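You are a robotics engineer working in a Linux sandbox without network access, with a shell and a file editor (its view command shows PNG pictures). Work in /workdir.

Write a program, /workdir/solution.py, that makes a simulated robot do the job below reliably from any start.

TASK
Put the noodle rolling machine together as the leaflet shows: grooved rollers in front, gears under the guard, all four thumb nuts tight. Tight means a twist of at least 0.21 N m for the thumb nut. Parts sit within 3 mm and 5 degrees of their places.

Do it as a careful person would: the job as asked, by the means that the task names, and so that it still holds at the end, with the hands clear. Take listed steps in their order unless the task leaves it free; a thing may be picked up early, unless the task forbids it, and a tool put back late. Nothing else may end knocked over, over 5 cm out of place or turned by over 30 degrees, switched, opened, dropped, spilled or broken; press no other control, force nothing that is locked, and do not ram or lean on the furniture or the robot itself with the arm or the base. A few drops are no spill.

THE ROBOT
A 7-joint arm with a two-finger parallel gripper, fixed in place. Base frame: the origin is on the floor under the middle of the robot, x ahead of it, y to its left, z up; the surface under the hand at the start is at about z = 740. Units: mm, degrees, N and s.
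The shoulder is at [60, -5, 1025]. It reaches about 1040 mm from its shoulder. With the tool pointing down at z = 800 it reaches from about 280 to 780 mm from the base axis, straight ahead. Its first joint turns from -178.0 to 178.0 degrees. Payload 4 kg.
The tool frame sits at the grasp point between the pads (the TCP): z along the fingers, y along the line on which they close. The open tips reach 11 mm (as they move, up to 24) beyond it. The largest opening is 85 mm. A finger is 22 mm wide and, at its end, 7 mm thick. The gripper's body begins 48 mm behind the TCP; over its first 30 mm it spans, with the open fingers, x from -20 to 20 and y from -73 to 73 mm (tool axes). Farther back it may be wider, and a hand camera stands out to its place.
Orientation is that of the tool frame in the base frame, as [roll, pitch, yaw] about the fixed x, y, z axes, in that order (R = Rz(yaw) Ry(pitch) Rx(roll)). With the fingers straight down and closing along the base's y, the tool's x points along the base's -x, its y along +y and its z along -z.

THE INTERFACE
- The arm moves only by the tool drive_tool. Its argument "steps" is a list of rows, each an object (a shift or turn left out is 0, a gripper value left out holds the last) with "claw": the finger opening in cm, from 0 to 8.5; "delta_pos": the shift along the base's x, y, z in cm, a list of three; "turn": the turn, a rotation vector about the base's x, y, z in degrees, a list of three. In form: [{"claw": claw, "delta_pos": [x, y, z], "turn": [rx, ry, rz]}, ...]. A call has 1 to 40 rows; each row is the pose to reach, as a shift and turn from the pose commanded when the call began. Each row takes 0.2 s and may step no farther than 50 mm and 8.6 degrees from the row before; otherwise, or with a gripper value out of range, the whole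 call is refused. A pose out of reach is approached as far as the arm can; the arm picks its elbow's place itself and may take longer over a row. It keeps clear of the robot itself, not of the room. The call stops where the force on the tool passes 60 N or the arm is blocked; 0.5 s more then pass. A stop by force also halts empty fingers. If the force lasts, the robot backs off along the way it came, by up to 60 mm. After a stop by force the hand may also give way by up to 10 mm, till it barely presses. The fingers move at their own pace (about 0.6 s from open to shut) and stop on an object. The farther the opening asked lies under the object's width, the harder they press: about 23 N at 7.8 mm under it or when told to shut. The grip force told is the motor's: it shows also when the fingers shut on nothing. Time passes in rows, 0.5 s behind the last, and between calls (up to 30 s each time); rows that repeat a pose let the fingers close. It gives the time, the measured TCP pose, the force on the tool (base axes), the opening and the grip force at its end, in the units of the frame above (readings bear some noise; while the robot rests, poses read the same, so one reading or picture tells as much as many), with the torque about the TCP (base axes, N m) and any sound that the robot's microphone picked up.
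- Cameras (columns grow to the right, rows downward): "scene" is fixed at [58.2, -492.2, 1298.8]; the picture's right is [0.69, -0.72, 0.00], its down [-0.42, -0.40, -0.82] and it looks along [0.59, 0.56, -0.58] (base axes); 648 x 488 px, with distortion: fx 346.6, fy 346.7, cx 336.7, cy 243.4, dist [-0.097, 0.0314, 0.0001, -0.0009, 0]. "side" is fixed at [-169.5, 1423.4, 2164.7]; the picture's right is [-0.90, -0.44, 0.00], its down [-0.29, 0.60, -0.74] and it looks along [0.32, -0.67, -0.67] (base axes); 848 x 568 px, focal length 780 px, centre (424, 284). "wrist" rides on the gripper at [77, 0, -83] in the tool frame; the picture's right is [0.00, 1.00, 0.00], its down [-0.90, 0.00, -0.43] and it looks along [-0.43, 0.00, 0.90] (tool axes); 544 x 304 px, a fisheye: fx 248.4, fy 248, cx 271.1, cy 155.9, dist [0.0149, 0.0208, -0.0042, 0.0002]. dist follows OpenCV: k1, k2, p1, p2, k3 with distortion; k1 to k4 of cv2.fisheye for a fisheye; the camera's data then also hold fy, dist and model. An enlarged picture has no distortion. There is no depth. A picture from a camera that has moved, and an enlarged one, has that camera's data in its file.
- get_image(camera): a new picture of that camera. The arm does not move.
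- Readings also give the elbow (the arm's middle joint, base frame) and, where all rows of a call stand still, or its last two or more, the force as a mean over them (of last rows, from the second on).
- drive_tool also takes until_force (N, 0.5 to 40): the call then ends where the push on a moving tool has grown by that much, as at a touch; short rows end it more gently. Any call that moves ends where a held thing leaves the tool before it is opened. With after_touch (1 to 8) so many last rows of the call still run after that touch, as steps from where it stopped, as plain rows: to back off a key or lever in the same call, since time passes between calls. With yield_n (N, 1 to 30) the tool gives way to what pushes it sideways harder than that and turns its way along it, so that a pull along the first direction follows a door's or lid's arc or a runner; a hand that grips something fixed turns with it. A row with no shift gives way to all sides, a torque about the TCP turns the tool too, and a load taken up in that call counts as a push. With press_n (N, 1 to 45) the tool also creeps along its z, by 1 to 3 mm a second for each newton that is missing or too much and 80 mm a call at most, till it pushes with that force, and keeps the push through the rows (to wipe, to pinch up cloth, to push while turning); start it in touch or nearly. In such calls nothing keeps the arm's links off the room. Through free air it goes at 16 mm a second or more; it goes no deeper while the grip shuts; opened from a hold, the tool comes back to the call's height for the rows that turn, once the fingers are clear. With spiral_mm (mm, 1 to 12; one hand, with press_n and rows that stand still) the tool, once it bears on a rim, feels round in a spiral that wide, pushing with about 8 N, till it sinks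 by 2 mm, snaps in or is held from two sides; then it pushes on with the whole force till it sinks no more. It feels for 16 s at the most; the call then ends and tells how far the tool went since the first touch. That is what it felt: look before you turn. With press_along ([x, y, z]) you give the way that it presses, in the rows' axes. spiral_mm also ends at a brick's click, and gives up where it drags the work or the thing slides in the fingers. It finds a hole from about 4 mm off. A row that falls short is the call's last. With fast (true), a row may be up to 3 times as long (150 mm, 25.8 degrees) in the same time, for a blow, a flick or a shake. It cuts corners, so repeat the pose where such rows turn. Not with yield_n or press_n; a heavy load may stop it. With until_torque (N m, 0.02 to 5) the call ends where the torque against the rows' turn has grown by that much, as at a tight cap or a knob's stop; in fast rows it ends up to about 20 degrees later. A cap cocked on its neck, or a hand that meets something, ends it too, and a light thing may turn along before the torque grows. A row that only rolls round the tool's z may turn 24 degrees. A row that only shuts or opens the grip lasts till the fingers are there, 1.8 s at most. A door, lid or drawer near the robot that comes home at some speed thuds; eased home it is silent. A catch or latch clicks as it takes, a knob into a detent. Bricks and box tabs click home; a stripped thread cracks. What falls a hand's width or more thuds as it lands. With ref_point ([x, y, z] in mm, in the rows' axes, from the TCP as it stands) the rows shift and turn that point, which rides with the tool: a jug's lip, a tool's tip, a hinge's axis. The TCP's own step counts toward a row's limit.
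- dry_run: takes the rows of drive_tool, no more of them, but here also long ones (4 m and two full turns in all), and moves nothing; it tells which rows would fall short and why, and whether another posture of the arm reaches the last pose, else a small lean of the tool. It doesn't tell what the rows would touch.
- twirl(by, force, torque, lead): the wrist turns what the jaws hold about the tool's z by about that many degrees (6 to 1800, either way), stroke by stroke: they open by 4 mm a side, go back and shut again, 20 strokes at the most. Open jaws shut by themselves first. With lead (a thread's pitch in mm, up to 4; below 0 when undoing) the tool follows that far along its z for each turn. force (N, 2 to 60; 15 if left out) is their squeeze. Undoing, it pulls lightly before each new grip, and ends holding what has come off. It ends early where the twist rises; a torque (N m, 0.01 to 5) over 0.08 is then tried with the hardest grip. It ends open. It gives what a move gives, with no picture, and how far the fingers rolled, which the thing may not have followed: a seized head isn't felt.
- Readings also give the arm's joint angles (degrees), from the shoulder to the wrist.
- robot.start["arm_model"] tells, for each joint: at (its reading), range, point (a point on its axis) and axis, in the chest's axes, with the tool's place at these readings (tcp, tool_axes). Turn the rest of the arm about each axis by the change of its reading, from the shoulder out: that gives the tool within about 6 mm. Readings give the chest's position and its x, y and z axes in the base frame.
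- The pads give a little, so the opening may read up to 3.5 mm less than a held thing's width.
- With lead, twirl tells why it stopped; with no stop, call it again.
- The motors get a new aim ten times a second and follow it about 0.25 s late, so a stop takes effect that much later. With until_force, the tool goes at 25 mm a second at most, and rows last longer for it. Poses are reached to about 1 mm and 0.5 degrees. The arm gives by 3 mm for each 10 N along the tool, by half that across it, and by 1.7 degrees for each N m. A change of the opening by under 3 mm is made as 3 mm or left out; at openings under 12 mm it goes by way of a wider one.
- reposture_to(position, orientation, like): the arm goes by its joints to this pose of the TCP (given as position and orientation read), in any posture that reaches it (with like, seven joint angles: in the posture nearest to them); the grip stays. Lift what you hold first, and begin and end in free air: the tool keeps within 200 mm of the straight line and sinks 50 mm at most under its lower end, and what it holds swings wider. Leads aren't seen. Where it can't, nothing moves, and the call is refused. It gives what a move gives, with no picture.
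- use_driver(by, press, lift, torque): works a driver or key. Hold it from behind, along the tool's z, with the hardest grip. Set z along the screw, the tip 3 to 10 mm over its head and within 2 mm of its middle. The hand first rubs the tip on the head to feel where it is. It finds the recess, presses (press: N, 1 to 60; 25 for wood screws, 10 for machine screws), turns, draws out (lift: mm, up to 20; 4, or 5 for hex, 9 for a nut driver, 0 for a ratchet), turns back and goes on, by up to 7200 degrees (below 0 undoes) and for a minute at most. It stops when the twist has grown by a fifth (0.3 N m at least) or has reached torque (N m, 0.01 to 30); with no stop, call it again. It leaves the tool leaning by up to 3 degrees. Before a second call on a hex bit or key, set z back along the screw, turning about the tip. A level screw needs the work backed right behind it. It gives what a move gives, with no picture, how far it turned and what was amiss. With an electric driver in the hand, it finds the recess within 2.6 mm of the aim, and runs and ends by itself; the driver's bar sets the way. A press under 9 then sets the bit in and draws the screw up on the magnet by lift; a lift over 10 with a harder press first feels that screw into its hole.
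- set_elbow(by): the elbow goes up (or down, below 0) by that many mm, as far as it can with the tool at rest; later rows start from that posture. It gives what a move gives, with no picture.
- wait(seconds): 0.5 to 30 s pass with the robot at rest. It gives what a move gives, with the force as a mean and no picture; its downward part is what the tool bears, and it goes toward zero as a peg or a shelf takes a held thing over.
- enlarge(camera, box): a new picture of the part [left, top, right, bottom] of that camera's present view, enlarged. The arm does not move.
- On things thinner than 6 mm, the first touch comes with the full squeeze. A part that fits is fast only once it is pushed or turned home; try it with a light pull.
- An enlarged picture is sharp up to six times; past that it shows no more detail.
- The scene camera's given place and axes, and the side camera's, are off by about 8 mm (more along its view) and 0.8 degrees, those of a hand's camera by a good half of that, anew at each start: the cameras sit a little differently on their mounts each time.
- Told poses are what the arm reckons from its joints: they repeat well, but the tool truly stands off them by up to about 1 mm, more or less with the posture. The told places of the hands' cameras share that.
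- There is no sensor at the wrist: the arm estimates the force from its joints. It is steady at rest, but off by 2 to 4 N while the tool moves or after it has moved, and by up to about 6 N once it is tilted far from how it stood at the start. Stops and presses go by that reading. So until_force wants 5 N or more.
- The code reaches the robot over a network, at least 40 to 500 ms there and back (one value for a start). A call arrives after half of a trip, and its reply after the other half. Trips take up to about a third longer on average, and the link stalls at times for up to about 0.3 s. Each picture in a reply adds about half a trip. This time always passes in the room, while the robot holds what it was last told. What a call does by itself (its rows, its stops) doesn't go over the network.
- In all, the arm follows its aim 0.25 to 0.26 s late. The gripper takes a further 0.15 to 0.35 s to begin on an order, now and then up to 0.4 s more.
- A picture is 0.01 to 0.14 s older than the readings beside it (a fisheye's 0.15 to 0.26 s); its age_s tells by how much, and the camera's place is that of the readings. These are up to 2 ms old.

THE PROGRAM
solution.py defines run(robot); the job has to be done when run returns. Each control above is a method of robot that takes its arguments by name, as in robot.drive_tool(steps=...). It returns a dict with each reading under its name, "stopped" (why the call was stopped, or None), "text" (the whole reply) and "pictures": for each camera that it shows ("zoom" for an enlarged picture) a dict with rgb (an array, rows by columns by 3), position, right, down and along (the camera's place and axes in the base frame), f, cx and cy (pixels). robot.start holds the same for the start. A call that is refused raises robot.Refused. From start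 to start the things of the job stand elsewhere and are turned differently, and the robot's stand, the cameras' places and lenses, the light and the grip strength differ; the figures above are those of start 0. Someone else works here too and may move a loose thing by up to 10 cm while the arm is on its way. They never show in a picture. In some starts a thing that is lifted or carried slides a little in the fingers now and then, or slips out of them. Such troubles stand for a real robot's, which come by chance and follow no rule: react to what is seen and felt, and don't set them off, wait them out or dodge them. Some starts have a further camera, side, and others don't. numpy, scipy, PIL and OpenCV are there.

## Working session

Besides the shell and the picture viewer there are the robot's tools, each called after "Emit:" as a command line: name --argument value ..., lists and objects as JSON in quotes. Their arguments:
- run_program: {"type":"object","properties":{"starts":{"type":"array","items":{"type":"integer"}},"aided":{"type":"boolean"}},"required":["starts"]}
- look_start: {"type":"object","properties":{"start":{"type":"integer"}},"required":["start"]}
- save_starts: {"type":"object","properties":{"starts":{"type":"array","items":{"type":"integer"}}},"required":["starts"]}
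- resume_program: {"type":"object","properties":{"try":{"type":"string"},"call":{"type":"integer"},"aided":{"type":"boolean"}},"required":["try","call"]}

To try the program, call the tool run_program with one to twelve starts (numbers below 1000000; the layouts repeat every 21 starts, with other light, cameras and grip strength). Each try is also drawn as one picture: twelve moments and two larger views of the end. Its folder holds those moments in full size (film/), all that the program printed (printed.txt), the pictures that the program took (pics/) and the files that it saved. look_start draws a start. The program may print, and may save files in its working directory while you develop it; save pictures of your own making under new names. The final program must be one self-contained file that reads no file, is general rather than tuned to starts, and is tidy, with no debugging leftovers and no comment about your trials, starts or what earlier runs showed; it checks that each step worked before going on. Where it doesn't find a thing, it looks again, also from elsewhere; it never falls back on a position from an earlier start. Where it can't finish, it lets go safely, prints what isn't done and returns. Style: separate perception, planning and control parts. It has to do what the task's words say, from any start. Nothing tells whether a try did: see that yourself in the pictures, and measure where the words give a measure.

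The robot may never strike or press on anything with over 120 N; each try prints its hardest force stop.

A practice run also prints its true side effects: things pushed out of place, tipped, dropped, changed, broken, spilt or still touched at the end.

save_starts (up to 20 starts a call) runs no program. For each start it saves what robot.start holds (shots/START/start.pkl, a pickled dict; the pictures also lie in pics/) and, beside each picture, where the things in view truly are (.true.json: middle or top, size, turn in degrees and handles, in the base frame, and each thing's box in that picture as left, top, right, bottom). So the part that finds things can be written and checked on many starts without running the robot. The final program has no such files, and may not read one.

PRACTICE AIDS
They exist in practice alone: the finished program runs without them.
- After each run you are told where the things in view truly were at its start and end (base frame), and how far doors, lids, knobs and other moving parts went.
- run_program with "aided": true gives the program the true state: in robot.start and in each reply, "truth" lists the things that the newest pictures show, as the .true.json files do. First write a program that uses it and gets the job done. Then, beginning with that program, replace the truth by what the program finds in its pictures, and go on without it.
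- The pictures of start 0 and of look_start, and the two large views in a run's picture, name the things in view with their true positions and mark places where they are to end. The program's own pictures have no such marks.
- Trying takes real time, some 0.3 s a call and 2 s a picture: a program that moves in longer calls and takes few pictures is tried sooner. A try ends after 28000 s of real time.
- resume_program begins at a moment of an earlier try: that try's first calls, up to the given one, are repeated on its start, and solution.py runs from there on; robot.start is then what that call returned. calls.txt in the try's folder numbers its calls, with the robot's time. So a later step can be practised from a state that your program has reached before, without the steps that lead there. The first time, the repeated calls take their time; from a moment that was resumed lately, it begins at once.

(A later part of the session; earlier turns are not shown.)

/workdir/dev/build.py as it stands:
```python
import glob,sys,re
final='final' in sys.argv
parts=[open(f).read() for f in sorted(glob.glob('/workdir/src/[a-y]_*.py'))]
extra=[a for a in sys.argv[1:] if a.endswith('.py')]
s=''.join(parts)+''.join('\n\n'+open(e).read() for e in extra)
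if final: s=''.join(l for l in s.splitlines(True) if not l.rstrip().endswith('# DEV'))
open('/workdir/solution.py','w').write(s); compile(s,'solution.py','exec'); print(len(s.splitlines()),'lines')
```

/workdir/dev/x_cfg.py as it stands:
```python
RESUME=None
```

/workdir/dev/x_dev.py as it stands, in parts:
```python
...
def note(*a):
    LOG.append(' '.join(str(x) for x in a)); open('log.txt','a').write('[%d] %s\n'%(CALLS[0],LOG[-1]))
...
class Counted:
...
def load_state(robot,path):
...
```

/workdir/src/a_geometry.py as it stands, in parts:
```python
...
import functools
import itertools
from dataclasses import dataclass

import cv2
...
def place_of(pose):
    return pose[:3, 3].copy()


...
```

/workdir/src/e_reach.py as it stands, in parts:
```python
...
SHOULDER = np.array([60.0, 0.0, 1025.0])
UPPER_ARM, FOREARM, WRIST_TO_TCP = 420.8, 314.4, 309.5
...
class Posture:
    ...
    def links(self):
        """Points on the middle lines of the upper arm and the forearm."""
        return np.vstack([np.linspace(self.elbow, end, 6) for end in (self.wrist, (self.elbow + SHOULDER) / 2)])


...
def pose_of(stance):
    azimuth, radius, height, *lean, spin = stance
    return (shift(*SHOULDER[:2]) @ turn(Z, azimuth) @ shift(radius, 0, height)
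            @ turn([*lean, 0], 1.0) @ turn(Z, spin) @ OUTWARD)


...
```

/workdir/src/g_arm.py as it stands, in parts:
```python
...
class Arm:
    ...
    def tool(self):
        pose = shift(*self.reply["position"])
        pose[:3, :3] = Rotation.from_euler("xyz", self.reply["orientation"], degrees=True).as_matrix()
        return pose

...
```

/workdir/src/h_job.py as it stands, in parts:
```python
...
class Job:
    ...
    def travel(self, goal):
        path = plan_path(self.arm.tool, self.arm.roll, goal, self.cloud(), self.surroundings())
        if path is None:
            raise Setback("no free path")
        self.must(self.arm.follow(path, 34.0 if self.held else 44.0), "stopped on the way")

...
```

```bash
cd /workdir; cat src/e_reach.py src/f_grasps.py
```

```text
# ======================================================================================
# Planning: reach, paths and viewpoints
# ======================================================================================

SHOULDER = np.array([60.0, 0.0, 1025.0])
UPPER_ARM, FOREARM, WRIST_TO_TCP = 420.8, 314.4, 309.5
OUTWARD = frame((0, 0, 0), X, -Y, -Z)


class Posture:
    """How the arm, elbow up, reaches a tool pose."""

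    def __init__(self, tool):
        along = tool[:3, 2]
        self.wrist = place_of(tool) - WRIST_TO_TCP * along
        self.stretch = np.linalg.norm(self.wrist - SHOULDER)
        line = unit(self.wrist - SHOULDER)
        hinge = unit(np.cross(Z, line))
        part = min((UPPER_ARM ** 2 - FOREARM ** 2 + self.stretch ** 2) / (2 * self.stretch), UPPER_ARM)
        self.elbow = SHOULDER + part * line + np.sqrt(UPPER_ARM ** 2 - part ** 2) * np.cross(line, hinge)
        forearm = unit(self.wrist - self.elbow)
        bend_axis = unit(np.cross(forearm, along))
        self.bend, self.swing = angle_between(forearm, along), angle_between(hinge, bend_axis)
        self.roll = np.degrees(np.arctan2(bend_axis @ tool[:3, 0], -bend_axis @ tool[:3, 1]))
        self.radius = np.linalg.norm((self.wrist - SHOULDER)[:2])

    def strain(self):
        """0 for an easy pose, 1 at the limit of a joint or of the reach."""
        limits = [(self.stretch, 660, 722), (self.radius, 230, 150), (self.stretch, 330, 265), (self.bend, 100, 114),
                  (self.bend, 35, 15), (self.swing, 70, 125), (abs(self.roll), 120, 165)]
        return max(0.0, *((value - easy) / (limit - easy) for value, easy, limit in limits))

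    def links(self):
        """Points on the middle lines of the upper arm and the forearm."""
        return np.vstack([np.linspace(self.elbow, end, 6) for end in (self.wrist, (self.elbow + SHOULDER) / 2)])


def stance_of(tool, roll=None):
    """A pose as azimuth, radius, height, two leans and a twist that is unwound as the last joint is."""
    offset = place_of(tool) - SHOULDER
    local = turn(Z, -bearing(offset)) @ tool
    lean = unit(np.cross(local[:3, 2], Z)) * angle_between(-Z, local[:3, 2])
    roll = Posture(tool).roll if roll is None else roll
    spin = roll + wrap(bearing((turn(lean, -1.0) @ local)[:3, 0]) - roll)
    return np.array([bearing(offset), np.hypot(*offset[:2]), tool[2, 3], lean[0], lean[1], spin])


def pose_of(stance):
    azimuth, radius, height, *lean, spin = stance
    return (shift(*SHOULDER[:2]) @ turn(Z, azimuth) @ shift(radius, 0, height)
            @ turn([*lean, 0], 1.0) @ turn(Z, spin) @ OUTWARD)


def stride(a, b):
    """Roughly how far the hand travels between two stances."""
    change = np.abs(b - a)
    return max(np.linalg.norm([np.radians(change[0]) * max(a[1], b[1]), change[1], change[2]]),
               3.0 * (np.linalg.norm(change[3:5]) + abs(b[5] + b[0] - a[5] - a[0])))


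def path_through(stances):
    legs = [np.linspace(a, b, int(stride(a, b) / 22) + 2)[1:] for a, b in zip(stances, stances[1:])]
    return [pose_of(stance) for stance in np.vstack([stances[0]] + legs)]


def open_room(poses, cloud, obstacles, enough):
    """The least room, roughly, that a cloud of points in the tool frame and the arm keep over the poses."""
    points = np.vstack([apply(pose, cloud) for pose in poses])
    links = np.vstack([Posture(pose).links() for pose in poses])
    for shape, there in obstacles:
        enough = shape.nearest(apply(inverse(there), points), enough)
        if shape is not ROBOT_STAND[0]:
            enough = shape.nearest(apply(inverse(there), links), enough + 55) - 55
    return enough


def hand_cloud(opening):
    return np.vstack([hand_shape(round(opening)).sketch, WRIST.sketch])


def way_out(tool, direction, cloud, obstacles, least=0.0):
    """The pose after a straight retreat into free air, or as far as the reach allows."""
    best = tool
    for distance in np.arange(10, 200, 10):
        pose = moved(tool, distance * direction)
        if Posture(pose).stretch > max(724, Posture(tool).stretch):
            break
        best = pose
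        if distance >= least and open_room([pose], cloud, obstacles, 24.0) >= 24.0:
            break
    return best


def plan_path(start, roll, goal, cloud, obstacles):
    """The shortest of some ways up, across and down that keeps clear of the obstacles."""
    first, last = stance_of(start, roll), stance_of(goal)
    wanted = min(open_room([pose], cloud, obstacles, 30.0) for pose in (start, goal)) - 2
    allowed = max(722, Posture(start).stretch + 1)
    routes = []
    for lift, radius in itertools.product((-300, -40, 0, 40, 90, 150, 230, 320), (1000, 650, 520, 400)):
        height = max(first[2], last[2]) + lift
        for early in (True, False):
            ends = []
            for stance in (first, last):
                above, aside = stance.copy(), stance.copy()
                above[2] = aside[2] = max(height, stance[2])
                aside[1] = min(radius, stance[1])
                if not early:
                    above[2] = min(above[2], stance[2] + 30)
                ends.append([stance, above, aside])
            routes.append(np.array(ends[0] + ends[1][::-1]))
    routes = np.unique(routes, axis=0)
    best = (-np.inf, None)
    for route in sorted(routes, key=lambda stances: sum(map(stride, stances, stances[1:]))):
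        poses = path_through(route)
        if all(250 < Posture(pose).stretch < allowed for pose in poses):
            room = open_room(poses, cloud, obstacles, 30.0)
            if room >= wanted:
                return poses
            best = max(best, (room, poses), key=lambda item: item[0])
    return best[1] if best[0] > min(wanted - 3, 8) else None


def viewpoint(mount, point, distance, side, slant, aim):
    """The tool pose whose camera looks at a point from a side (a bearing), slanted from the vertical.

    The line of sight makes the angle aim with the fingers.
    """
    tool = turn(Z, side) @ turn(Y, slant - aim) @ OUTWARD
    eye = point + distance * (turn(Z, side) @ turn(Y, slant))[:3, 2]
    return moved(tool, eye - apply(tool, place_of(mount)))


def best_viewpoint(mount, point, options, cloud, obstacles):
    """The cheapest reachable and clear one of (cost, distance, side, slant, aim)."""
    tools = [(cost, viewpoint(mount, point, *option)) for cost, *option in options]
    rated = [(cost + Posture(tool).strain(), tool) for cost, tool in tools if Posture(tool).strain() < 0.95]
    for _, tool in sorted(rated, key=lambda item: item[0]):
        if open_room([tool], cloud, obstacles, 25.0) >= 25.0:
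            return tool
    return None


# ======================================================================================
# Planning: grasps, seats and moves
# ======================================================================================

@dataclass(eq=False)
class Grasp:
    """The tool's pose in a part's frame, and the part's width between the pads."""
    tool: np.ndarray
    width: float
    cost: float


def pinches(tips, closing, width, tilts=(0,), approach=-Z, cost=0.0, frames=(np.eye(4),)):
    """Grasps with the finger tips at some points (the first is best), tilted about the closing line."""
    grasps = []
    for (rank, tip), tilt, sign, base in itertools.product(enumerate(tips), tilts, SIGNS, frames):
        y, z = sign * closing, turn(closing, tilt)[:3, :3] @ approach
        tool = base @ frame(np.array(tip) - tip_reach(width) * z, np.cross(y, z), y, z)
        grasps.append(Grasp(tool, width, cost + 0.25 * rank + abs(tilt) / 30))
    return grasps


def both_ways(*angles):
    return (0,) + tuple(sign * angle for angle in angles for sign in SIGNS)


def wheel_grasps():
    rolls = [turn(X, roll) for roll in range(0, 360, 15)]
    rim = pinches([(0, 0, 30)], X, 16, frames=rolls)
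    hub = pinches([(6, 0, 0), (9, 0, 0)], Y, 24, both_ways(15, 30), -X, 2.0, rolls[:12:2])
    handle = pinches([(-14, 0, 26), (-19, 0, 26)], Y, 13.8, both_ways(20, 45), X, 2.0,
                     [shift(z=26) @ roll @ shift(z=-26) for roll in rolls[:12:2]])
    return rim + hub + handle


ROLLS = [turn(X, roll) for roll in both_ways(12, 24)]
ROLLER_GRASPS = pinches([(4, 0, -8)], Y, 32, both_ways(12, 24), frames=ROLLS)
GRASPS = {
    FRAME: pinches([(0, 0, 66), (0, 0, 76)], X, 18, both_ways(10, 20, 35)),
    BAR: pinches([(0, 0, 2.2), (0, 12, 2.2), (0, -12, 2.2), (0, 0, 5)], X, 17.8, both_ways(15)),
    BLOCK: pinches([(0, 0, 12.5), (0, 0, 7)], X, 24.8, both_ways(10, 20, 35))
    + pinches([(0, 0, 7)], Y, 22, both_ways(15, 30, 45), cost=1.0),
    NUT: pinches([(0, 0, 3), (0, 0, 6)], X, 29, both_ways(15), frames=[turn(Z, yaw) for yaw in range(0, 180, 15)]),
    GUARD: pinches([(-5.1, 0, 82), (-5.1, 0, 72)], X, 18.8, both_ways(10, 20, 35, 50)),
    FEED_TABLE: pinches([(0, 0, 46.5), (0, 0, 38)], Y, 53, both_ways(15, 30, 45, 60))
    + pinches([(59, 0, 52), (-59, 0, 52)], X, 2, cost=3.0),
    GROOVED: ROLLER_GRASPS, SMOOTH: ROLLER_GRASPS, DRIVE: ROLLER_GRASPS, WHEEL: wheel_grasps()}


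@dataclass(eq=False)
class Seat:
    """A part's place in the machine's frame, and how the part gets there.

    The part may sit there with any of the turns. The hand lets go of it at let_go from that place, after
    a travel along the way from where it enters. The guide is the seat of the part that it goes on.
    """
    name: str
    kind: Kind
    pose: np.ndarray
    travel: float
    turns: list
    way: np.ndarray = dataclasses.field(default_factory=lambda: -Z)
    let_go: np.ndarray = dataclasses.field(default_factory=lambda: np.eye(4))
    guide: "Seat" = None
    part: Thing = None

    def nominal(self, machine, pose):
        """The allowed pose that is nearest to a given one, in the machine's frame."""
        return min((self.pose @ spin for spin in self.turns), key=lambda place: gap(machine @ place, pose)[1])


def seats_of_leaflet():
    """The places of the parts, in the leaflet's order."""
    def at(x, y, z):
        return shift(x, y, z) @ turn(Z, -90)

    ends, sides, rows = [np.eye(4), turn(Z, 180)], {"left": STUD_Y, "right": -STUD_Y}, {"front": -1, "rear": 1}
    seats = [Seat(f"{side} frame", FRAME, at(0, y, 0), STUD_TOP, ends) for side, y in sides.items()]
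    for name, kind, x, z in (("lower front", GROOVED, -SLOT_X, LOWER_AXLE), ("lower rear", SMOOTH, SLOT_X, LOWER_AXLE),
                             ("upper front", GROOVED, -SLOT_X, UPPER_AXLE), ("drive", DRIVE, SLOT_X, UPPER_AXLE)):
        seats.append(Seat(f"{name} roller", kind, at(x, 0, z), FRAME_TOP + 6 - z, ROLLS))
    corners = [(f"{row} {side}", sign, y) for (side, y), (row, sign) in itertools.product(sides.items(), rows.items())]
    drive = seats[-1]
    seats += [Seat(f"{name} block", BLOCK, at(sign * SLOT_X, y, UPPER_AXLE + 6), 23, ends, guide=seats[y < 0])
              for name, sign, y in corners]
    seats += [Seat(f"{side} bar", BAR, at(0, y, FRAME_TOP), STUD_TOP - FRAME_TOP, ends) for side, y in sides.items()]
    seats += [Seat(f"{name} nut", NUT, at(sign * STUD_X, y, BAR_TOP), 0,
                   [turn(Z, yaw) for yaw in range(0, 360, 30)], let_go=shift(z=STUD_TOP - BAR_TOP)) for name, sign, y in corners]
    lip = shift(14, 0, 0)
    return seats + [
        Seat("feed table", FEED_TABLE, at(POST_X, 0, 0), 1, ends, let_go=shift(z=POST_TOP - 1)),
        Seat("gear guard", GUARD, at(0, -111.5, 0), 84, ends[:1], let_go=lip @ turn(Y, 6) @ inverse(lip)),
        Seat("hand wheel", WHEEL, at(SLOT_X, SHAFT_SHOULDER + 14, UPPER_AXLE), 24,
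             [turn(X, roll) for roll in range(0, 360, 15)], -Y, shift(-6), drive)]


@dataclass
class Move:
    """Taking a part with a grasp, from fingers opened so wide, and leaving it at a pose: in a seat or on the bench."""
    part: Thing
    grasp: Grasp
    opening: float
    goal: np.ndarray
    seat: Seat = None


def awkwardness(tool, lean_weight):
    """What a tool pose costs; infinite if it is out of reach."""
    strain = Posture(tool).strain() if tool[2, 2] < -0.3 else 1.0
    return np.inf if strain >= 1.0 else 2.0 * strain ** 2 + lean_weight * angle_between(tool[:3, 2], -Z)


def hand_room(poses, opening, obstacles):
    """The least room, up to 6 mm, that the fingers keep at these poses; the wrist and the arm need more."""
    room = open_room(poses, WRIST.wire, obstacles, 14.0) - 8.0
    for pose in poses:
        room = clearance(hand_shape(round(min(opening, 85))), pose, obstacles, room) if room > 0 else room
    return room


class Planner:
    """Chooses grasps for one part, given the things that count as obstacles."""

    def __init__(self, scene, part, ignored=()):
        self.scene, self.part, self.ignored = scene, part, ignored
        self.obstacles = scene.obstacles(part, *ignored)
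        self.loose = [other.body for other in scene.loose() if other is not part and other not in ignored]

    def taking(self, pose, grasp):
        """The cost of tightness and the finger opening for taking the part where it lies at a pose."""
        tool, best = pose @ grasp.tool, (np.inf, None)
        poses = [tool @ shift(z=-back) for back in (0, 15, 35, 60)]
        if Posture(poses[-1]).strain() < 1.05 and hand_room([tool], grasp.width, [(BENCH, self.scene.bench)]) > 1.0:
            for margin in (14, 9, 6):
                opening = grasp.width + margin
                if hand_room([tool], opening, [(self.part.kind.shape, pose)]) > 0.8:
                    room = hand_room(poses, opening, self.obstacles)
                    cost = (14 - margin) / 10 + 3 * rise(room, 5, 1) if room > 1.0 else np.inf
                    best = min(best, (cost, opening), key=lambda item: item[0])
                    if room > 5:
                        break
        return best

    def seating(self, goal, grasp, seat):
        """The cost of tightness for leaving the part in its seat."""
        way = self.scene.machine[:3, :3] @ seat.way
        poses = [moved(goal, -back * way) for back in np.linspace(0, seat.travel + 15, 5)]
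        tools = [pose @ grasp.tool for pose in poses]
        if Posture(tools[-1]).strain() > 1.0 or min(clearance(self.part.kind.shape, pose, self.loose, 3) for pose in poses) < 3:
            return np.inf
        if hand_room(tools, grasp.width + 8, self.loose) < 3:
            return np.inf
        room = hand_room(tools, grasp.width + 2, self.obstacles) + 3 * (self.part.kind is FEED_TABLE)
        return rise(room, 4, 0) if room > 0 else np.inf

    def grasps(self, pose):
        """The grasps that the arm reaches on the part at a pose, with their costs, cheapest first."""
        rated = [(grasp.cost + awkwardness(pose @ grasp.tool, 0.02), grasp) for grasp in GRASPS[self.part.kind]]
        return sorted((item for item in rated if item[0] < np.inf), key=lambda item: item[0])

    def to_seat(self, pose, seat):
        """The best move of the part from a pose straight into its seat, and its cost."""
        goals = [self.scene.machine @ seat.pose @ seat.let_go @ spin for spin in seat.turns]
        best = (np.inf, None)
        for cost, grasp in self.grasps(pose):
            if cost >= best[0]:
                break
            ends = [(awkwardness(goal @ grasp.tool, 0.06), goal) for goal in goals]
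            ends = sorted((end for end in ends if cost + end[0] < best[0]), key=lambda end: end[0])[:3]
            tightness, opening = self.taking(pose, grasp) if ends else (np.inf, None)
            for more, goal in ends:
                total = cost + tightness + more
                total += self.seating(goal, grasp, seat) if total < best[0] else np.inf
                if total < best[0]:
                    best = (total, Move(self.part, grasp, opening, goal, seat))
        return best

    def free_places(self):
        """Points on the bench with room for the part, within easy reach, the nearest to it first."""
        scene, shape = self.scene, self.part.kind.shape
        edge = shape.radius * np.array([0.7, -0.7]) + [25, -25]
        spots = grid(scene.bench, *(scene.limits + edge), 30)
        machine_room = (block_of_room((-110, 130), (-160, 190), (-20, 200)), scene.machine)
        room = np.min([other.distance(apply(inverse(there), spots[:, None] + np.outer([5, 20, 70], Z)).reshape(-1, 3))
                       .reshape(-1, 3).min(1) for other, there in self.obstacles + [machine_room]], axis=0)
        reach = np.linalg.norm((spots - SHOULDER)[:, :2], axis=1)
        cost = (np.abs(reach - 520) + 0.15 * np.linalg.norm(spots - self.part.middle, axis=1)
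                + 4 * np.maximum(shape.radius + 45 - room, 0))
        places = []
        for spot in spots[np.argsort(cost)][np.sort(cost) < 600]:
            if all(np.linalg.norm(spot - place) > 70 for place in places):
                places.append(spot)
        return places[:6]

    def to_bench(self, seat):
        """A move of the part to a free place; if possible, one from where it can go into its seat."""
        kind, options = self.part.kind, []
        for cost, grasp in self.grasps(self.part.pose):
            tightness, opening = self.taking(self.part.pose, grasp)
            if opening is not None:
                options.append((cost + tightness, grasp, opening))
            if len(options) >= 10:
                break
        fallback = None
        for place in self.free_places():
            moves = [(cost + awkwardness(moved(rest, place) @ grasp.tool, 0.02) + extra,
                      Move(self.part, grasp, opening, moved(rest, place)))
                     for (cost, grasp, opening), (extra, rest) in itertools.product(options, set_down_poses(kind))]
            moves = [move for cost, move in sorted(moves, key=lambda item: item[0]) if cost < np.inf]
            dead_ends = []
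            for move in moves[:60]:
                if (not any(np.allclose(move.goal, goal) for goal in dead_ends) and len(dead_ends) < 8
                        and clearance(kind.shape, move.goal, self.obstacles, 20) >= 20
                        and self.taking(move.goal, move.grasp)[0] < 1.0):
                    if self.to_seat(move.goal, seat)[0] < 5:
                        return move
                    fallback = fallback or move
                    dead_ends.append(move.goal)
        return fallback


@functools.lru_cache(maxsize=None)
def set_down_poses(kind):
    """The poses in which a part is set down on the bench, each with a cost."""
    if kind is WHEEL:
        rests = [(abs(roll - 180) / 90, resting(kind.shape, turn(X, roll))) for roll in range(0, 360, 30)]
    else:
        rests = [(0.0, resting(kind.shape))]
    return [(cost, turn(Z, yaw) @ rest) for cost, rest in rests for yaw in range(0, 360, 30)]


def plan_move(scene, seat, seats):
    """The next move toward filling a seat: of a part into it, or of a part or what hinders it to a free place."""
    parts = scene.loose(seat.kind)
    cost, move = min((Planner(scene, part).to_seat(part.pose, seat) for part in parts), key=lambda item: item[0])
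    if cost < 6:
        return move
    for part in parts:
        others = [other for other in scene.loose() if other is not part]
        others.sort(key=lambda other: min(np.linalg.norm(other.middle - point)
                                          for point in (part.middle, place_of(scene.machine @ seat.pose))))
        for hindrances in [[other] for other in others[:4]] + [others[:2], others[:3]]:
            if Planner(scene, part, hindrances).to_seat(part.pose, seat)[0] < min(cost - 1, 6):
                for other in hindrances:
                    its_seat = next(later for later in seats if later.kind is other.kind and later.part is None)
                    clearing = Planner(scene, other).to_bench(its_seat)
                    if clearing:
                        return clearing
    return next(filter(None, (Planner(scene, part).to_bench(seat) for part in parts)), move)
```

```bash
cd /workdir; cat src/g_arm.py src/h_job.py; cat dev/x_dev.py dev/x_run.py dev/b.sh dev/show.py; tail -30 runs/011_start1/calls.txt
```

```text
# ======================================================================================
# Control: the arm and its cameras
# ======================================================================================

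class Setback(Exception):
    """A step didn't go as planned; the job looks again and tries anew."""


def straight(start, goal, step=10.0):
    """Poses on the straight way between two poses."""
    rotation = untwist(goal @ inverse(start))[3:]
    count = int(max(gap(start, goal)[0], 3 * np.linalg.norm(rotation)) / step) + 2
    return [between_poses(start, goal, part) for part in np.linspace(0, 1, count)]


def between_poses(a, b, part):
    pose = turn(untwist(b @ inverse(a))[3:], part) @ a
    pose[:3, 3] = a[:3, 3] + part * (b[:3, 3] - a[:3, 3])
    return pose


def paced(poses, speed):
    """One pose for each row along a path, starting and ending gently; the speed is in mm a row."""
    steps = [max(distance / speed, angle / min(8.0, speed / 2)) for distance, angle in map(gap, poses, poses[1:])]
    run = np.r_[0.0, np.cumsum(steps)]
    ramp = max(1.0, speed / 12)
    for count in itertools.count(1):
        shares = np.minimum(1.0, np.minimum(np.arange(1, count + 1), np.arange(count, 0, -1)) / ramp)
        if shares.sum() >= run[-1]:
            break
    places = np.interp(np.cumsum(shares) * run[-1] / shares.sum(), run + 1e-9 * np.arange(len(run)), np.arange(len(run)))
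    legs = np.minimum(places.astype(int), len(poses) - 2)
    return [between_poses(poses[leg], poses[leg + 1], place - leg) for leg, place in zip(legs, places)]


class Arm:
    """Moves the tool to poses in the base frame."""

    def __init__(self, robot):
        self.robot, self.reply = robot, robot.start

    @property
    def tool(self):
        pose = shift(*self.reply["position"])
        pose[:3, :3] = Rotation.from_euler("xyz", self.reply["orientation"], degrees=True).as_matrix()
        return pose

    @property
    def opening(self):
        return float(np.clip(self.reply["gripper_width"], 0, 85))

    @property
    def roll(self):
        return self.reply["joint angles"][6]

    @property
    def force(self):
        return np.array(self.reply["force"])

    def drive(self, poses, opening=None, **options):
        """Runs one row for each pose; tells whether all were run."""
        before = self.tool
        for first in range(0, len(poses), 40):
            rows = [{"delta_pos": list((place_of(pose) - place_of(before)) / 10),
                     "turn": list(np.round(untwist(pose @ inverse(before))[3:], 4))} for pose in poses[first:first + 40]]
            if opening is not None:
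                rows[0]["claw"] = float(np.clip(opening, 0, 85)) / 10
            self.reply = self.robot.drive_tool(steps=rows, **options)
            if self.reply["stopped"]:
                return False
            before = poses[first + len(rows) - 1]
        return True

    def follow(self, path, speed=44.0, **options):
        return self.drive(paced(path, speed) + [path[-1]] * 2, **options)

    def line(self, goal, speed=30.0, **options):
        return self.follow(straight(self.tool, goal), speed, **options)

    def slide(self, by, speed, **options):
        """Shifts the tool without turning it."""
        count, tool = int(np.ceil(np.linalg.norm(by) / speed)), self.tool
        return self.drive([moved(tool, by * min(1.0, row / max(count, 1))) for row in range(1, count + 2)], **options)

    def aim(self, goal, point):
        """Goes to a pose nearby, and corrects until a point that rides with the tool is where that pose puts it."""
        self.line(goal, 12.0)
        for _ in range(2):
            if gap(self.tool, goal)[1] > 0.27:
                self.line(goal, 12.0)
        for _ in range(4):
            error = apply(goal, point) - apply(self.tool, point)
            if np.linalg.norm(error) > 0.42:
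                self.slide(error, 2.0)

    def set_opening(self, opening):
        self.drive([self.tool] * 3, opening)


class HandCamera:
    """Takes enlarged pictures with the camera on the wrist."""

    def __init__(self, arm):
        self.arm, self.lens = arm, arm.reply["pictures"]["wrist"]
        self.mount, self.gain = inverse(arm.tool) @ camera_pose(self.lens), 1.0

    def pixel(self, direction):
        matrix = np.array([[self.lens["f"], 0, self.lens["cx"]], [0, self.lens["fy"], self.lens["cy"]], [0, 0, 1]])
        flat = np.array([[direction[:2] / max(direction[2], 1e-3)]])
        return cv2.fisheye.distortPoints(flat, matrix, np.array(self.lens["dist"], float))[0, 0]

    def picture(self, point, radius):
        """A view of what lies within a radius of a point."""
        tool = self.arm.tool
        direction = apply(inverse(tool @ self.mount), point)
        half = max(self.lens["f"] * np.arctan2(radius, np.linalg.norm(direction)), 24)
        size = np.array(self.lens["rgb"].shape[1::-1])
        middle = np.clip(self.pixel(direction), 20, size - 20)
        box = np.r_[np.maximum(middle - half, 0), np.minimum(middle + half, size)]
        zoom = self.arm.robot.enlarge(camera="wrist", box=[int(edge) for edge in box])["pictures"]["zoom"]
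        return View(zoom["rgb"], zoom["f"], (zoom["cx"], zoom["cy"]), tool @ self.mount,
                    [(hand_shape(round(self.arm.opening)), tool)], self.gain)


# ======================================================================================
# Control: the job
# ======================================================================================

CALIBRATION_VIEWS = [(135, 45, 330), (100, 10, 260), (60, 45, 380), (20, 20, 300), (-20, 0, 380), (-60, 40, 280),
                     (-100, 15, 400), (-135, 45, 320)]
SURVEY_POINTS = [(-110, -450), (230, -450), (230, -150), (-110, -150), (-110, 150), (230, 150), (230, 450), (-110, 450)]
NUT_TORQUE, THREAD_PITCH = 0.3, 1.25


class Job:
    """Looks, picks and places until the machine is together."""

    def __init__(self, robot):
        self.arm = Arm(robot)
        self.camera = HandCamera(self.arm)
        self.scene, self.seats = None, seats_of_leaflet()
        self.held, self.hold = None, None

    # ---- moving through free air ----

    def cloud(self):
        points = hand_cloud(self.arm.opening)
        return np.vstack([points, apply(self.hold, self.held.part.kind.shape.sketch)]) if self.held else points

    def surroundings(self):
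        return self.scene.surroundings(*([self.held.part] if self.held else []))

    def check_grip(self):
        if self.held and self.arm.opening < max(self.held.grasp.width - 6, 0.3):
            raise Setback(f"the {self.held.part.kind.name} slipped out of the fingers")

    def must(self, arrived, what):
        self.check_grip()
        if not arrived:
            raise Setback(f"{what}: {self.arm.reply['stopped']}")

    def travel(self, goal):
        path = plan_path(self.arm.tool, self.arm.roll, goal, self.cloud(), self.surroundings())
        if path is None:
            raise Setback("no free path")
        self.must(self.arm.follow(path, 34.0 if self.held else 44.0), "stopped on the way")

    def withdraw(self, direction, least=0.0):
        goal = way_out(self.arm.tool, direction, self.cloud(), self.surroundings(), least)
        by = place_of(goal) - place_of(self.arm.tool)
        self.must(self.arm.drive(paced(straight(self.arm.tool, moved(self.arm.tool, by)), 20.0) + [goal]), "stopped while withdrawing")

    # ---- looking ----

    def view_from(self, point, radius, options):
        tool = best_viewpoint(self.camera.mount, point, options, self.cloud(), self.surroundings())
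        if tool is None:
            return []
        self.travel(tool)
        return [self.camera.picture(point, radius)]

    def view_from_above(self, point, radius, distance, side=0):
        sides = bearing(point - SHOULDER) + side
        return self.view_from(point, radius, [(abs(slant) / 10 + abs(turned) / 40 + more / 50, distance + more, sides + turned, slant, 18)
                                              for slant in range(-45, 31, 5) for turned in both_ways(30, 60) for more in (0, 100)])

    def measure_base(self):
        """Finds the base, and calibrates the hand camera on it."""
        self.scene = Scene(find_base(fixed_view(self.arm.reply["pictures"]["scene"])))
        middle, views = apply(self.scene.machine, (0, -10, 40)), []
        for side, slant, distance in CALIBRATION_VIEWS[::1 if self.arm.roll > 0 else -1]:
            side += bearing(middle - SHOULDER)
            views += self.view_from(middle, 165, [(less / 20 + more / 60 + abs(turned) / 20, distance + more, side + turned, slant - less, 25)
                                                  for less in (0, 10, 20, 30) for more in (0, 50, 100) for turned in both_ways(15)])
        self.camera.gain = bench_gain(views, self.scene.machine)
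        for view in views:
            view.gain = self.camera.gain
        for spread in (10, 4):
            self.scene.machine, correction = calibrate(views, self.scene.machine, spread)
            self.camera.mount = self.camera.mount @ correction
            for view in views:
                view.pose = view.pose @ correction

    def survey(self):
        views = []
        for x, y in SURVEY_POINTS:
            views += self.view_from_above(apply(self.scene.bench, (x, y, 0)), 275, 540)
        self.scene.chart(views)
        self.scene.find_missing(views)
        dump('survey', views, self.scene.bodies())  # DEV

    def observe(self, part):
        """Measures a loose part anew from where the hand is; tells whether it lies as was thought."""
        view = self.camera.picture(part.middle, part.kind.shape.radius + 12)
        pose, merit = refit(part.kind, part.pose, [view], self.scene.bodies(part))
        note('  see', part.kind.name, '%.2f' % merit, untwist(inverse(part.pose) @ pose))  # DEV
        dump('see', [view], [(part.kind.shape, pose)])  # DEV
        if merit < 0.5:
            raise Setback(f"the {part.kind.name} isn't where it was")
        part.pose = pose

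    def measure_hold(self):
        """Measures how the held part sits in the fingers."""
        kind, tool = self.held.part.kind, self.arm.tool
        view = self.camera.picture(apply(tool @ self.hold, kind.shape.middle), kind.shape.radius + 5)
        pose = fit(kind.shape, tool @ self.hold, [view], tool, (1.5, 0.5, 1.0, 0.5, 1.5, 0.5))
        merit = agreement(kind.shape, pose, [view])
        note('  hold %.2f' % merit, untwist(inverse(tool) @ pose @ inverse(self.hold)), 'width', self.arm.opening, 'F', self.arm.force)  # DEV
        dump('hold', [view], [(kind.shape, pose)])  # DEV
        self.hold = inverse(tool) @ pose

    def machine_near(self, seat):
        """The machine's frame as the hand camera shows it round a seat."""
        scene, target = self.scene, place_of(self.scene.machine @ seat.pose)
        hidden_by = [(self.held.part.kind.shape, self.arm.tool @ self.hold)] + [part.body for part in scene.loose() if part is not self.held.part]
        if seat.guide is None:
            view = self.camera.picture((target + place_of(scene.machine)) / 2 + 20 * Z, 150)
            correction = scene.local_correction(view, target, hidden_by)
            dump('machine', [view], [(s, correction @ p) for s, p in scene.assembly()])  # DEV
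            machine = correction @ scene.machine
        else:
            guide = seat.guide.part
            view = self.camera.picture(target + 15 * Z, 70)
            pivot = shift(*target) @ turn(Z, bearing(scene.machine[:3, 0]))
            pose = fine_fit([guide.body], [view], pivot, (0.7, 0.7, 0.3, 0.03, 0.03, 0.2), hidden_by + scene.assembly(guide), reaches=(8, 6, 4, 3, 2.5)) @ guide.pose
            dump('machine', [view], [(guide.kind.shape, pose)])  # DEV
            machine = pose @ inverse(seat.guide.nominal(scene.machine, pose))
        note('  machine', untwist(inverse(scene.machine @ shift(*place_of(seat.pose))) @ machine @ shift(*place_of(seat.pose))))  # DEV
        return machine

    def inspect(self, seat, part):
        """Measures a part in its seat; tells whether it sits within its tolerance."""
        scene, others = self.scene, self.scene.bodies(part)
        nominal = scene.machine @ seat.nominal(scene.machine, part.pose)
        view = self.camera.picture(apply(nominal, part.kind.shape.middle), part.kind.shape.radius + 25)
        spread = np.array(part.kind.play) * [0.4, 0.4, 0, 0, 0, 0.3] + [0, 0, 0.8, 0.3, 0.3, 0]
        pose = fit(part.kind.shape, nominal, [view], level_frame(nominal), spread, others)
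        merit = agreement(part.kind.shape, pose, [view], others)
        note('  inspect %.2f' % merit, untwist(inverse(nominal) @ pose))  # DEV
        dump('inspect', [view], [(part.kind.shape, pose)], others)  # DEV
        part.pose = pose
        return merit > 0.45

    # ---- handling ----

    def pick(self, move):
        arm, part = self.arm, move.part
        arm.set_opening(move.opening)
        tool = part.pose @ move.grasp.tool
        self.travel(way_out(tool, -tool[:3, 2], self.cloud(), self.surroundings(), 80))
        self.observe(part)
        tool = part.pose @ move.grasp.tool
        arm.line(tool @ shift(z=-45), 20.0)
        self.must(arm.slide(place_of(tool) - place_of(arm.tool), 5.0, until_force=8), "touched something while reaching")
        note('  at grasp', untwist(inverse(tool) @ arm.tool))  # DEV
        arm.set_opening(0)
        note('  closed', arm.opening, arm.reply['gripper_force'], untwist(inverse(tool) @ arm.tool), arm.force)  # DEV
        if abs(arm.opening - move.grasp.width + 1.5) > 3.5:
            arm.set_opening(move.opening)
            raise Setback(f"the grasp on the {part.kind.name} failed")
        miss = place_of(inverse(arm.tool) @ tool) * [1, 0, 1]
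        self.held, self.hold = move, shift(*miss) @ inverse(move.grasp.tool)
        self.withdraw(Z, 20)

    def release(self, opening):
        self.held.part.pose = self.arm.tool @ self.hold
        self.arm.set_opening(opening)
        self.held = None

    def push_along(self, way, goal, beyond, speed, force):
        """Slides along a way to so far beyond a pose, or till it is blocked; gives what is left to that pose."""
        def left():
            return (place_of(goal) - place_of(self.arm.tool)) @ way

        if left() + beyond > 0.3:
            self.arm.slide((left() + beyond) * way, speed, until_force=force)
        note('    push left %.1f' % left(), 'off', (inverse(goal) @ self.arm.tool)[:3, 3], 'F', self.arm.force, self.arm.reply['stopped'])  # DEV
        self.check_grip()
        return left()

    def set_down(self, goal):
        arm, width = self.arm, self.held.grasp.width
        self.travel(way_out(goal @ inverse(self.hold), Z, self.cloud(), self.surroundings(), 30))
        self.measure_hold()
        tool = goal @ inverse(self.hold)
        arm.line(moved(tool, 10 * Z), 15.0)
        self.push_along(-Z, tool, 1.5, 1.5, 6)
        self.release(width + 14)
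        self.withdraw(-arm.tool[:3, 2], 40)

    def enter(self, move):
        """Brings the held part into its seat as far as the hand takes it."""
        arm, seat = self.arm, move.seat
        way = self.scene.machine[:3, :3] @ seat.way
        before = moved(move.goal @ inverse(self.hold), -(seat.travel + 10) * way)
        self.travel(way_out(before, Z, self.cloud(), self.surroundings()))
        self.measure_hold()
        goal = self.machine_near(seat) @ inverse(self.scene.machine) @ move.goal
        tool = goal @ inverse(self.hold)
        if abs(way[2]) < 0.5:
            arm.line(moved(tool, -(seat.travel + 10) * way), 15.0)
        arm.aim(moved(tool, -(seat.travel + 3) * way), place_of(self.hold))
        note('  aimed', untwist(inverse(moved(goal, -(seat.travel + 3) * way)) @ arm.tool @ self.hold))  # DEV
        bite = max(seat.travel - 6, 0)
        if self.push_along(way, tool, -bite + 2 * (seat.kind is NUT), 1.2, 6) > bite + 3:
            raise Setback(f"the {seat.name} doesn't go in")
        if seat.travel > 6:
            self.push_along(way, tool, -3, 4.0, 14)
            if self.push_along(way, tool, 1.5 * (seat.kind is not WHEEL), 1.0, 6) > 2.5:
                raise Setback(f"the {seat.name} is stuck on its way in")

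    def tighten(self):
        arm = self.arm
        for _ in range(6):
            arm.reply = arm.robot.twirl(by=1800, force=15, torque=NUT_TORQUE, lead=THREAD_PITCH)
            note('  twirl', apply(inverse(self.scene.machine), place_of(arm.tool)), {k: v for k, v in arm.reply.items() if k not in ('text', 'truth', 'pictures', 'chest axes', 'chest position', 'elbow', 'position')}, arm.reply['text'][:300] if _ == 0 else '')  # DEV
            if arm.reply["stopped"]:
                break

    def install(self, move):
        seat, part = move.seat, move.part
        self.enter(move)
        if seat.kind is NUT:
            self.tighten()
        self.release(move.grasp.width + (4 if seat.kind is FEED_TABLE else 8))
        part.pose = self.scene.machine @ seat.nominal(self.scene.machine, part.pose)
        self.withdraw(-self.arm.tool[:3, 2], 60)
        if not self.inspect(seat, part):
            raise Setback(f"the {seat.name} isn't seen in its place")
        seat.part, part.fitted = part, True

    def fill(self, seat):
        while seat.part is None:
            move = plan_move(self.scene, seat, self.seats)
            if move is None:
                raise Setback(f"no way is found to fetch the {seat.name}")
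            note(seat.name, '<-', move.part.kind.name, 'seat' if move.seat else 'bench', 'w', move.grasp.width, move.opening, 'lean %.0f' % angle_between((move.part.pose @ move.grasp.tool)[:3, 2], -Z), 't', self.arm.reply['time_s'])  # DEV
            self.pick(move)
            if move.seat:
                self.install(move)
            else:
                self.set_down(move.goal)
import pickle, os, traceback
np.set_printoptions(precision=2, suppress=True, linewidth=250)
COUNT=[0]; CALLS=[0]; LOG=[]
def note(*a):
    LOG.append(' '.join(str(x) for x in a)); open('log.txt','a').write('[%d] %s\n'%(CALLS[0],LOG[-1]))
KINDS={k.name:k for k in PARTS+[RACK,STAND]}
SHAPES={id(k.shape):k.name for k in KINDS.values()}; SHAPES[id(BASE)]='base'; SHAPES[id(LEAFLET)]='leaflet'
def dump(tag,views,bodies,others=()):
    os.makedirs('d',exist_ok=True)
    for v in views:
        COUNT[0]+=1; name='d/%03d_%d_%s'%(COUNT[0],CALLS[0],tag)
        pk=lambda L:[(SHAPES.get(id(s)),p) for s,p in L if id(s) in SHAPES]
        pickle.dump(dict(png=cv2.imencode('.png',v.rgb)[1],f=v.focal,c=v.centre,pose=v.pose,gain=v.gain,tool=v.screens[0][1],opening=2*abs(v.screens[0][0].solids[2].middle[1])-7.3,bodies=pk(bodies),others=pk(others)),open(name+'.pkl','wb'))
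class Counted:
    def __init__(s,r): s.r=r; s.start=r.start; s.Refused=r.Refused
    def __getattr__(s,n):
        f=getattr(s.r,n)
        def g(**k):
            CALLS[0]+=1; out=f(**k)
            snd=[l for l in out.get('text','').splitlines() if 'sound' in l.lower() or 'heard' in l.lower()]
            if snd: note('   SOUND',snd)
            return out
        return g
def save_state(job):
    sc=job.scene; idx={id(p):i for i,p in enumerate(sc.parts)}
    os.makedirs('s',exist_ok=True)
    pickle.dump(dict(machine=sc.machine,limits=sc.limits,leaflet=sc.leaflet,parts=[(p.kind.name,p.pose,p.fitted) for p in sc.parts],holders=[(p.kind.name,p.pose,False) for p in sc.holders],
        seats=[idx.get(id(s.part)) for s in job.seats],mount=job.camera.mount,gain=job.camera.gain,lens=job.camera.lens,reply={k:v for k,v in job.arm.reply.items() if k!='pictures'},calls=CALLS[0]),open('s/%d.pkl'%CALLS[0],'wb'))
def load_state(robot,path):
    d=pickle.load(open(path,'rb')); job=Job.__new__(Job); job.arm=Arm(robot); job.arm.reply=d['reply']
    cam=job.camera=HandCamera.__new__(HandCamera); cam.arm,cam.lens,cam.mount,cam.gain=job.arm,d['lens'],d['mount'],d['gain']
    sc=job.scene=Scene(d['machine']); sc.limits,sc.leaflet,sc.unseen=d['limits'],d['leaflet'],[]
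    sc.parts=[Thing(KINDS[n],p,f) for n,p,f in d['parts']]; sc.holders=[Thing(KINDS[n],p) for n,p,f in d['holders']]
    job.seats=seats_of_leaflet(); job.held=job.hold=None
    for s,i in zip(job.seats,d['seats']): s.part=None if i is None else sc.parts[i]
    CALLS[0]=d['calls']
    return job
def run(robot):
    robot=Counted(robot)
    try:
        if RESUME: job=load_state(robot,RESUME)
        else:
            job=Job(robot); job.measure_base(); job.survey()
            note('missing',[(k.name,job.scene.missing(k)) for k in KINDS.values() if job.scene.missing(k)])
        for seat in job.seats:
            if seat.part is None:
                save_state(job); job.fill(seat)
        save_state(job)
    except Exception:
        note(traceback.format_exc()[-700:]); note(job.arm.reply['text'][:400])
    print(LOG[-1][:200])
#!/bin/bash
# b.sh [runfile] [state]
cd /workdir; echo "RESUME=$([ -n "$2" ] && echo "'/workdir/runs/$2'" || echo None)" > dev/x_cfg.py; python dev/build.py dev/x_dev.py dev/x_cfg.py dev/${1:-x_run.py}
from lib import *
# show.py run cols scale pattern...
run=glob.glob(f'/workdir/runs/{sys.argv[1]}*')[0]; ims=[]
for pat in sys.argv[4:]:
    for f in sorted(glob.glob(f'{run}/d/{pat}*.pkl')):
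        v,B,O=load_dump(f); im=np.ascontiguousarray(draw(v,B,float(sys.argv[3]),others=O)); cv2.putText(im,os.path.basename(f)[:-4],(4,14),0,0.5,(255,255,0),1); ims.append(im)
mont(ims,'/workdir/pics/a.png',int(sys.argv[2]))
29 53.2 s drive_tool
30 53.2 s enlarge
31 56.1 s drive_tool
32 56.2 s enlarge
33 88.2 s drive_tool
34 93.3 s drive_tool
35 93.3 s enlarge
36 95.1 s drive_tool
37 97.6 s drive_tool
38 99.2 s drive_tool
39 100.6 s drive_tool
40 104.5 s drive_tool
41 104.5 s enlarge
42 104.7 s enlarge
43 106.4 s drive_tool
44 107.6 s drive_tool
45 108.8 s drive_tool
46 111.2 s drive_tool
47 117.8 s drive_tool
48 119.4 s drive_tool
49 121.0 s drive_tool
50 122.6 s drive_tool
51 122.7 s enlarge
52 124.4 s drive_tool
53 127.8 s drive_tool
54 127.9 s enlarge
55 128.8 s drive_tool
56 130.0 s drive_tool
57 131.6 s drive_tool
58 133.2 s drive_tool
```

```bash
cd /workdir; ls runs/011_start1 runs/011_start1/s; python - <<'E'
import pickle,glob,numpy as np
d=pickle.load(open('shots/0/start.pkl','rb')) if glob.glob('shots/0/start.pkl') else None
print(d.keys()); print(d['arm_model'])
for f in sorted(glob.glob('runs/011_start1/s/*.pkl')):
    s=pickle.load(open(f,'rb')); r=s['reply']; print(f,r['position'],r['orientation'],r['joint angles'],r['elbow'])
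for f in sorted(glob.glob('shots/*/start.pkl')):
    d=pickle.load(open(f,'rb')); print(f,d['position'],d['orientation'],d['joint angles'],d['elbow'])
E
```

```text
runs/011_start1:
calls.txt
d
film
film.png
log.txt
pics
printed.txt
s
solution.py

runs/011_start1/s:
32.pkl
51.pkl
dict_keys(['stopped', 'text', 'time_s', 'position', 'orientation', 'force', 'torque', 'gripper_width', 'gripper_force', 'joint angles', 'elbow', 'chest position', 'chest axes', 'pictures', 'arm_model'])
{'at': [-2.79, 22.13, -37.02, 68.03, 13.14, 93.82, 148.75], 'range': [[-175.0, 175.0], [-126.0, 126.0], [-175.0, 175.0], [2.0, 145.0], [-175.0, 175.0], [-117.0, 117.0], [-175.0, 175.0]], 'point': [[60.0, 0.0, -128.4], [59.7, -5.4, 0.0], [138.6, -15.6, 194.9], [214.4, -14.2, 391.2], [388.9, 98.9, 406.8], [479.2, 153.9, 414.0], [479.2, 154.1, 246.5]], 'axis': [[0.0, 0.0, 1.0], [0.0487, 0.9988, 0.0], [-0.3762, 0.0183, -0.9264], [-0.5183, 0.8246, 0.2268], [-0.853, -0.5175, -0.0677], [-0.5187, 0.855, -0.0001], [-0.001, -0.0006, 1.0]], 'slides': [False, False, False, False, False, False, False], 'tcp': [479.4, 154.2, 104.5], 'tool_axes': [[-1.0, 0.0, -0.001], [0.0, 1.0, 0.0006], [0.001, 0.0006, -1.0]]}
runs/011_start1/s/32.pkl [360.2, 412.2, 1167.3] [-179.7, -17.9, 53.3] [-84.1, -41.1, -76.8, 69.4, -57.0, 100.6, 39.3] [21.0, 277.9, 1337.8]
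runs/011_start1/s/51.pkl [500.7, 79.4, 908.1] [-180.0, -0.1, 0.3] [-127.5, -60.0, -87.4, 96.9, -59.9, 88.6, 45.1] [275.0, 298.1, 1230.0]
shots/0/start.pkl [479.2, 154.4, 1129.3] [180.0, 0.1, 180.0] [-2.8, 22.1, -37.0, 68.0, 13.1, 93.8, 148.8] [214.0, -14.1, 1416.3]
shots/1/start.pkl [259.4, -273.2, 1115.1] [180.0, 0.0, 180.0] [-54.0, 3.3, 0.2, 90.4, 0.0, 86.3, -125.8] [70.2, -23.0, 1445.1]
shots/10/start.pkl [291.2, 238.4, 1146.9] [180.0, 0.0, 179.8] [44.6, 2.5, -1.1, 85.5, 0.0, 92.0, 134.1] [77.1, 9.1, 1445.0]
shots/11/start.pkl [358.1, 114.9, 1148.2] [180.0, -0.1, -180.0] [10.4, 1.1, -10.6, 86.7, 0.2, 92.3, 159.0] [68.1, -4.0, 1446.2]
shots/12/start.pkl [419.5, -177.2, 1141.9] [180.0, 0.0, 180.0] [-11.3, 11.9, 19.9, 76.0, -4.0, 92.8, -149.4] [146.0, -23.1, 1435.9]
shots/13/start.pkl [456.0, -92.2, 1144.3] [-179.9, 0.1, -180.0] [10.3, 13.3, 31.9, 74.8, -6.9, 93.7, -159.5] [159.0, 11.9, 1434.0]
shots/14/start.pkl [371.1, 272.4, 1143.8] [-179.9, 0.1, -179.8] [39.6, 13.8, -2.1, 72.6, 0.6, 93.6, 138.7] [140.0, 59.9, 1434.1]
shots/15/start.pkl [242.3, 347.7, 1041.7] [-180.0, 0.0, -180.0] [60.1, 12.4, -2.5, 93.2, 0.6, 74.4, 117.3] [109.9, 76.3, 1435.9]
shots/16/start.pkl [329.8, 320.2, 1053.9] [180.0, 0.0, -180.0] [48.1, 15.4, -2.1, 87.0, 0.5, 77.6, 129.8] [138.9, 79.9, 1430.1]
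shots/17/start.pkl [188.6, 418.9, 1048.0] [-179.9, 0.0, -179.9] [72.3, 18.2, -0.7, 84.1, 0.2, 77.8, 107.1] [104.9, 124.0, 1424.2]
shots/18/start.pkl [429.2, 129.4, 1097.8] [-179.9, 0.0, -180.0] [-23.9, 19.8, -61.2, 83.4, 17.3, 86.9, 143.2] [182.0, -63.1, 1423.0]
shots/19/start.pkl [461.7, 287.6, 1094.9] [179.9, 0.0, 179.9] [29.7, 25.7, -10.0, 64.8, 4.3, 89.8, 141.2] [219.9, 85.2, 1404.1]
shots/2/start.pkl [464.9, -256.3, 1062.6] [179.8, 0.1, -179.9] [-13.5, 24.7, 30.8, 74.5, -12.6, 84.2, -136.7] [232.0, -48.0, 1406.1]
shots/3/start.pkl [345.8, 147.5, 1131.4] [-180.0, 0.0, -179.8] [14.8, 1.3, -12.5, 89.5, 0.3, 89.1, 152.8] [68.9, -2.8, 1445.0]
shots/4/start.pkl [242.5, 287.6, 1114.1] [180.0, 0.0, -179.9] [57.4, 3.7, 0.0, 90.2, 0.0, 86.2, 122.7] [78.8, 20.1, 1445.0]
shots/5/start.pkl [376.2, 2.8, 1138.9] [-179.9, 0.1, -180.0] [-112.3, -27.3, -71.9, 87.8, -26.3, 100.0, -142.4] [126.0, 186.9, 1396.1]
shots/6/start.pkl [108.2, -447.2, 1053.0] [180.0, 0.0, 179.9] [-83.5, 19.5, 0.7, 81.3, -0.3, 79.2, -95.8] [70.0, -139.9, 1421.1]
shots/7/start.pkl [428.8, 333.2, 1064.4] [180.0, 0.0, 179.9] [41.0, 26.0, -1.7, 69.3, 0.8, 84.7, 137.4] [202.9, 116.9, 1402.8]
shots/8/start.pkl [414.1, 173.6, 1070.6] [179.9, 0.1, 179.9] [-9.4, 17.0, -47.5, 87.7, 12.6, 80.7, 141.1] [176.0, -26.9, 1428.0]
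shots/9/start.pkl [451.2, -89.9, 1082.0] [-180.0, 0.1, -180.0] [16.0, 13.5, 37.9, 86.8, -8.3, 82.5, -157.8] [159.9, 22.1, 1433.0]
```

```bash
cd /workdir; python - <<'E'
import re
p='src/e_reach.py'; s=open(p).read()
a=s.index('class Posture:'); b=s.index('    def links(self):')
s=s[:a]+'''class Posture:
    """How the arm, elbow up, reaches a tool pose."""

    def __init__(self, tool):
        self.wrist = place_of(tool) - WRIST_TO_TCP * tool[:3, 2]
        offset = self.wrist - SHOULDER
        self.stretch, self.radius = math.hypot(*offset), math.hypot(*offset[:2])
        azimuth, slope = math.atan2(offset[1], offset[0]), math.atan2(self.radius, offset[2])
        upper = slope - corner_angle(UPPER_ARM, self.stretch, FOREARM)
        fore = slope + corner_angle(FOREARM, self.stretch, UPPER_ARM)
        out = np.array([math.cos(azimuth), math.sin(azimuth), 0.0])
        self.elbow = SHOULDER + UPPER_ARM * (math.sin(upper) * out + math.cos(upper) * Z)
        local = np.array([math.cos(fore) * out - math.sin(fore) * Z, (-out[1], out[0], 0.0),
                          math.sin(fore) * out + math.cos(fore) * Z]) @ tool[:3, :3]
        self.joints = np.degrees([azimuth, upper, 0.0, fore - upper, -math.atan2(local[1, 2], local[0, 2]),
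                                  math.acos(min(local[2, 2], 1.0)), math.atan2(local[2, 1], local[2, 0])])

    def strain(self):
        """0 for an easy pose, 1 at the limit of a joint or of the reach."""
        swing, bend, roll = np.abs(self.joints[4:])
        limits = [(self.stretch, 660, 722), (self.radius, 230, 150), (self.stretch, 330, 265), (bend, 100, 114),
                  (bend, 35, 15), (swing, 70, 125), (roll, 120, 165)]
        return max(0.0, *((value - easy) / (limit - easy) for value, easy, limit in limits))

'''+s[b:]
s=s.replace('''class Posture:''','''def corner_angle(a, b, opposite):
    return math.acos(max(-1.0, min(1.0, (a * a + b * b - opposite ** 2) / (2 * a * b))))


class Posture:''',1)
s=s.replace("Posture(tool).roll if","Posture(tool).joints[6] if")
open(p,'w').write(s)
p='src/a_geometry.py'; s=open(p).read(); s=s.replace("import itertools\n","import itertools\nimport math\n"); open(p,'w').write(s)
p='dev/x_dev.py'; s=open(p).read()
s=s.replace("            return out\n","            if 'joint angles' in out and n!='enlarge': open('q.txt','a').write('%d %s t=%.1f %s %s q=%s el=%s F=%s w=%s %s\\n'%(CALLS[0],n,out['time_s'],out['position'],out['orientation'],out['joint angles'],out['elbow'],out['force'],out['gripper_width'],out['stopped'] or ''))\n            return out\n")
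open(p,'w').write(s)
E
cat > dev/x_elbow.py <<'E'
def run(robot):
    robot=Counted(robot); job=load_state(robot,RESUME); arm=job.arm
    def show(t): note(t,np.array(arm.reply['joint angles']),Posture(arm.tool).joints,arm.reply['time_s'],place_of(arm.tool))
    def rep(goal):
        arm.reply=robot.reposture_to(position=list(place_of(goal)),orientation=list(Rotation.from_matrix(goal[:3,:3]).as_euler('xyz',degrees=True)),like=list(Posture(goal).joints))
    show('start')
    home=pose_of([0,400,1120,0,0,0])
    job.travel(home); show('home')
    rep(home); show('rep'); note(arm.reply['text'][:200])
    for st in ([50,500,900,0,0,60],[-50,600,900,0,0,-60],[0,400,900,0,0,130],[40,650,900,0,-20,-100],[-40,350,950,20,0,90],[0,400,1000,0,0,0]):
        job.travel(pose_of(st)); show('at')
    job.travel(pose_of([-50,600,900,0,0,-60])); show('at')
    arm.reply=robot.set_elbow(by=150); show('elbow'); note(arm.reply['text'][:200])
    arm.reply=robot.set_elbow(by=-60); show('elbow')
    rep(arm.tool); show('rep')
E
dev/b.sh x_elbow.py 011_start1/s/32.pkl
```

```text
1780 lines
```

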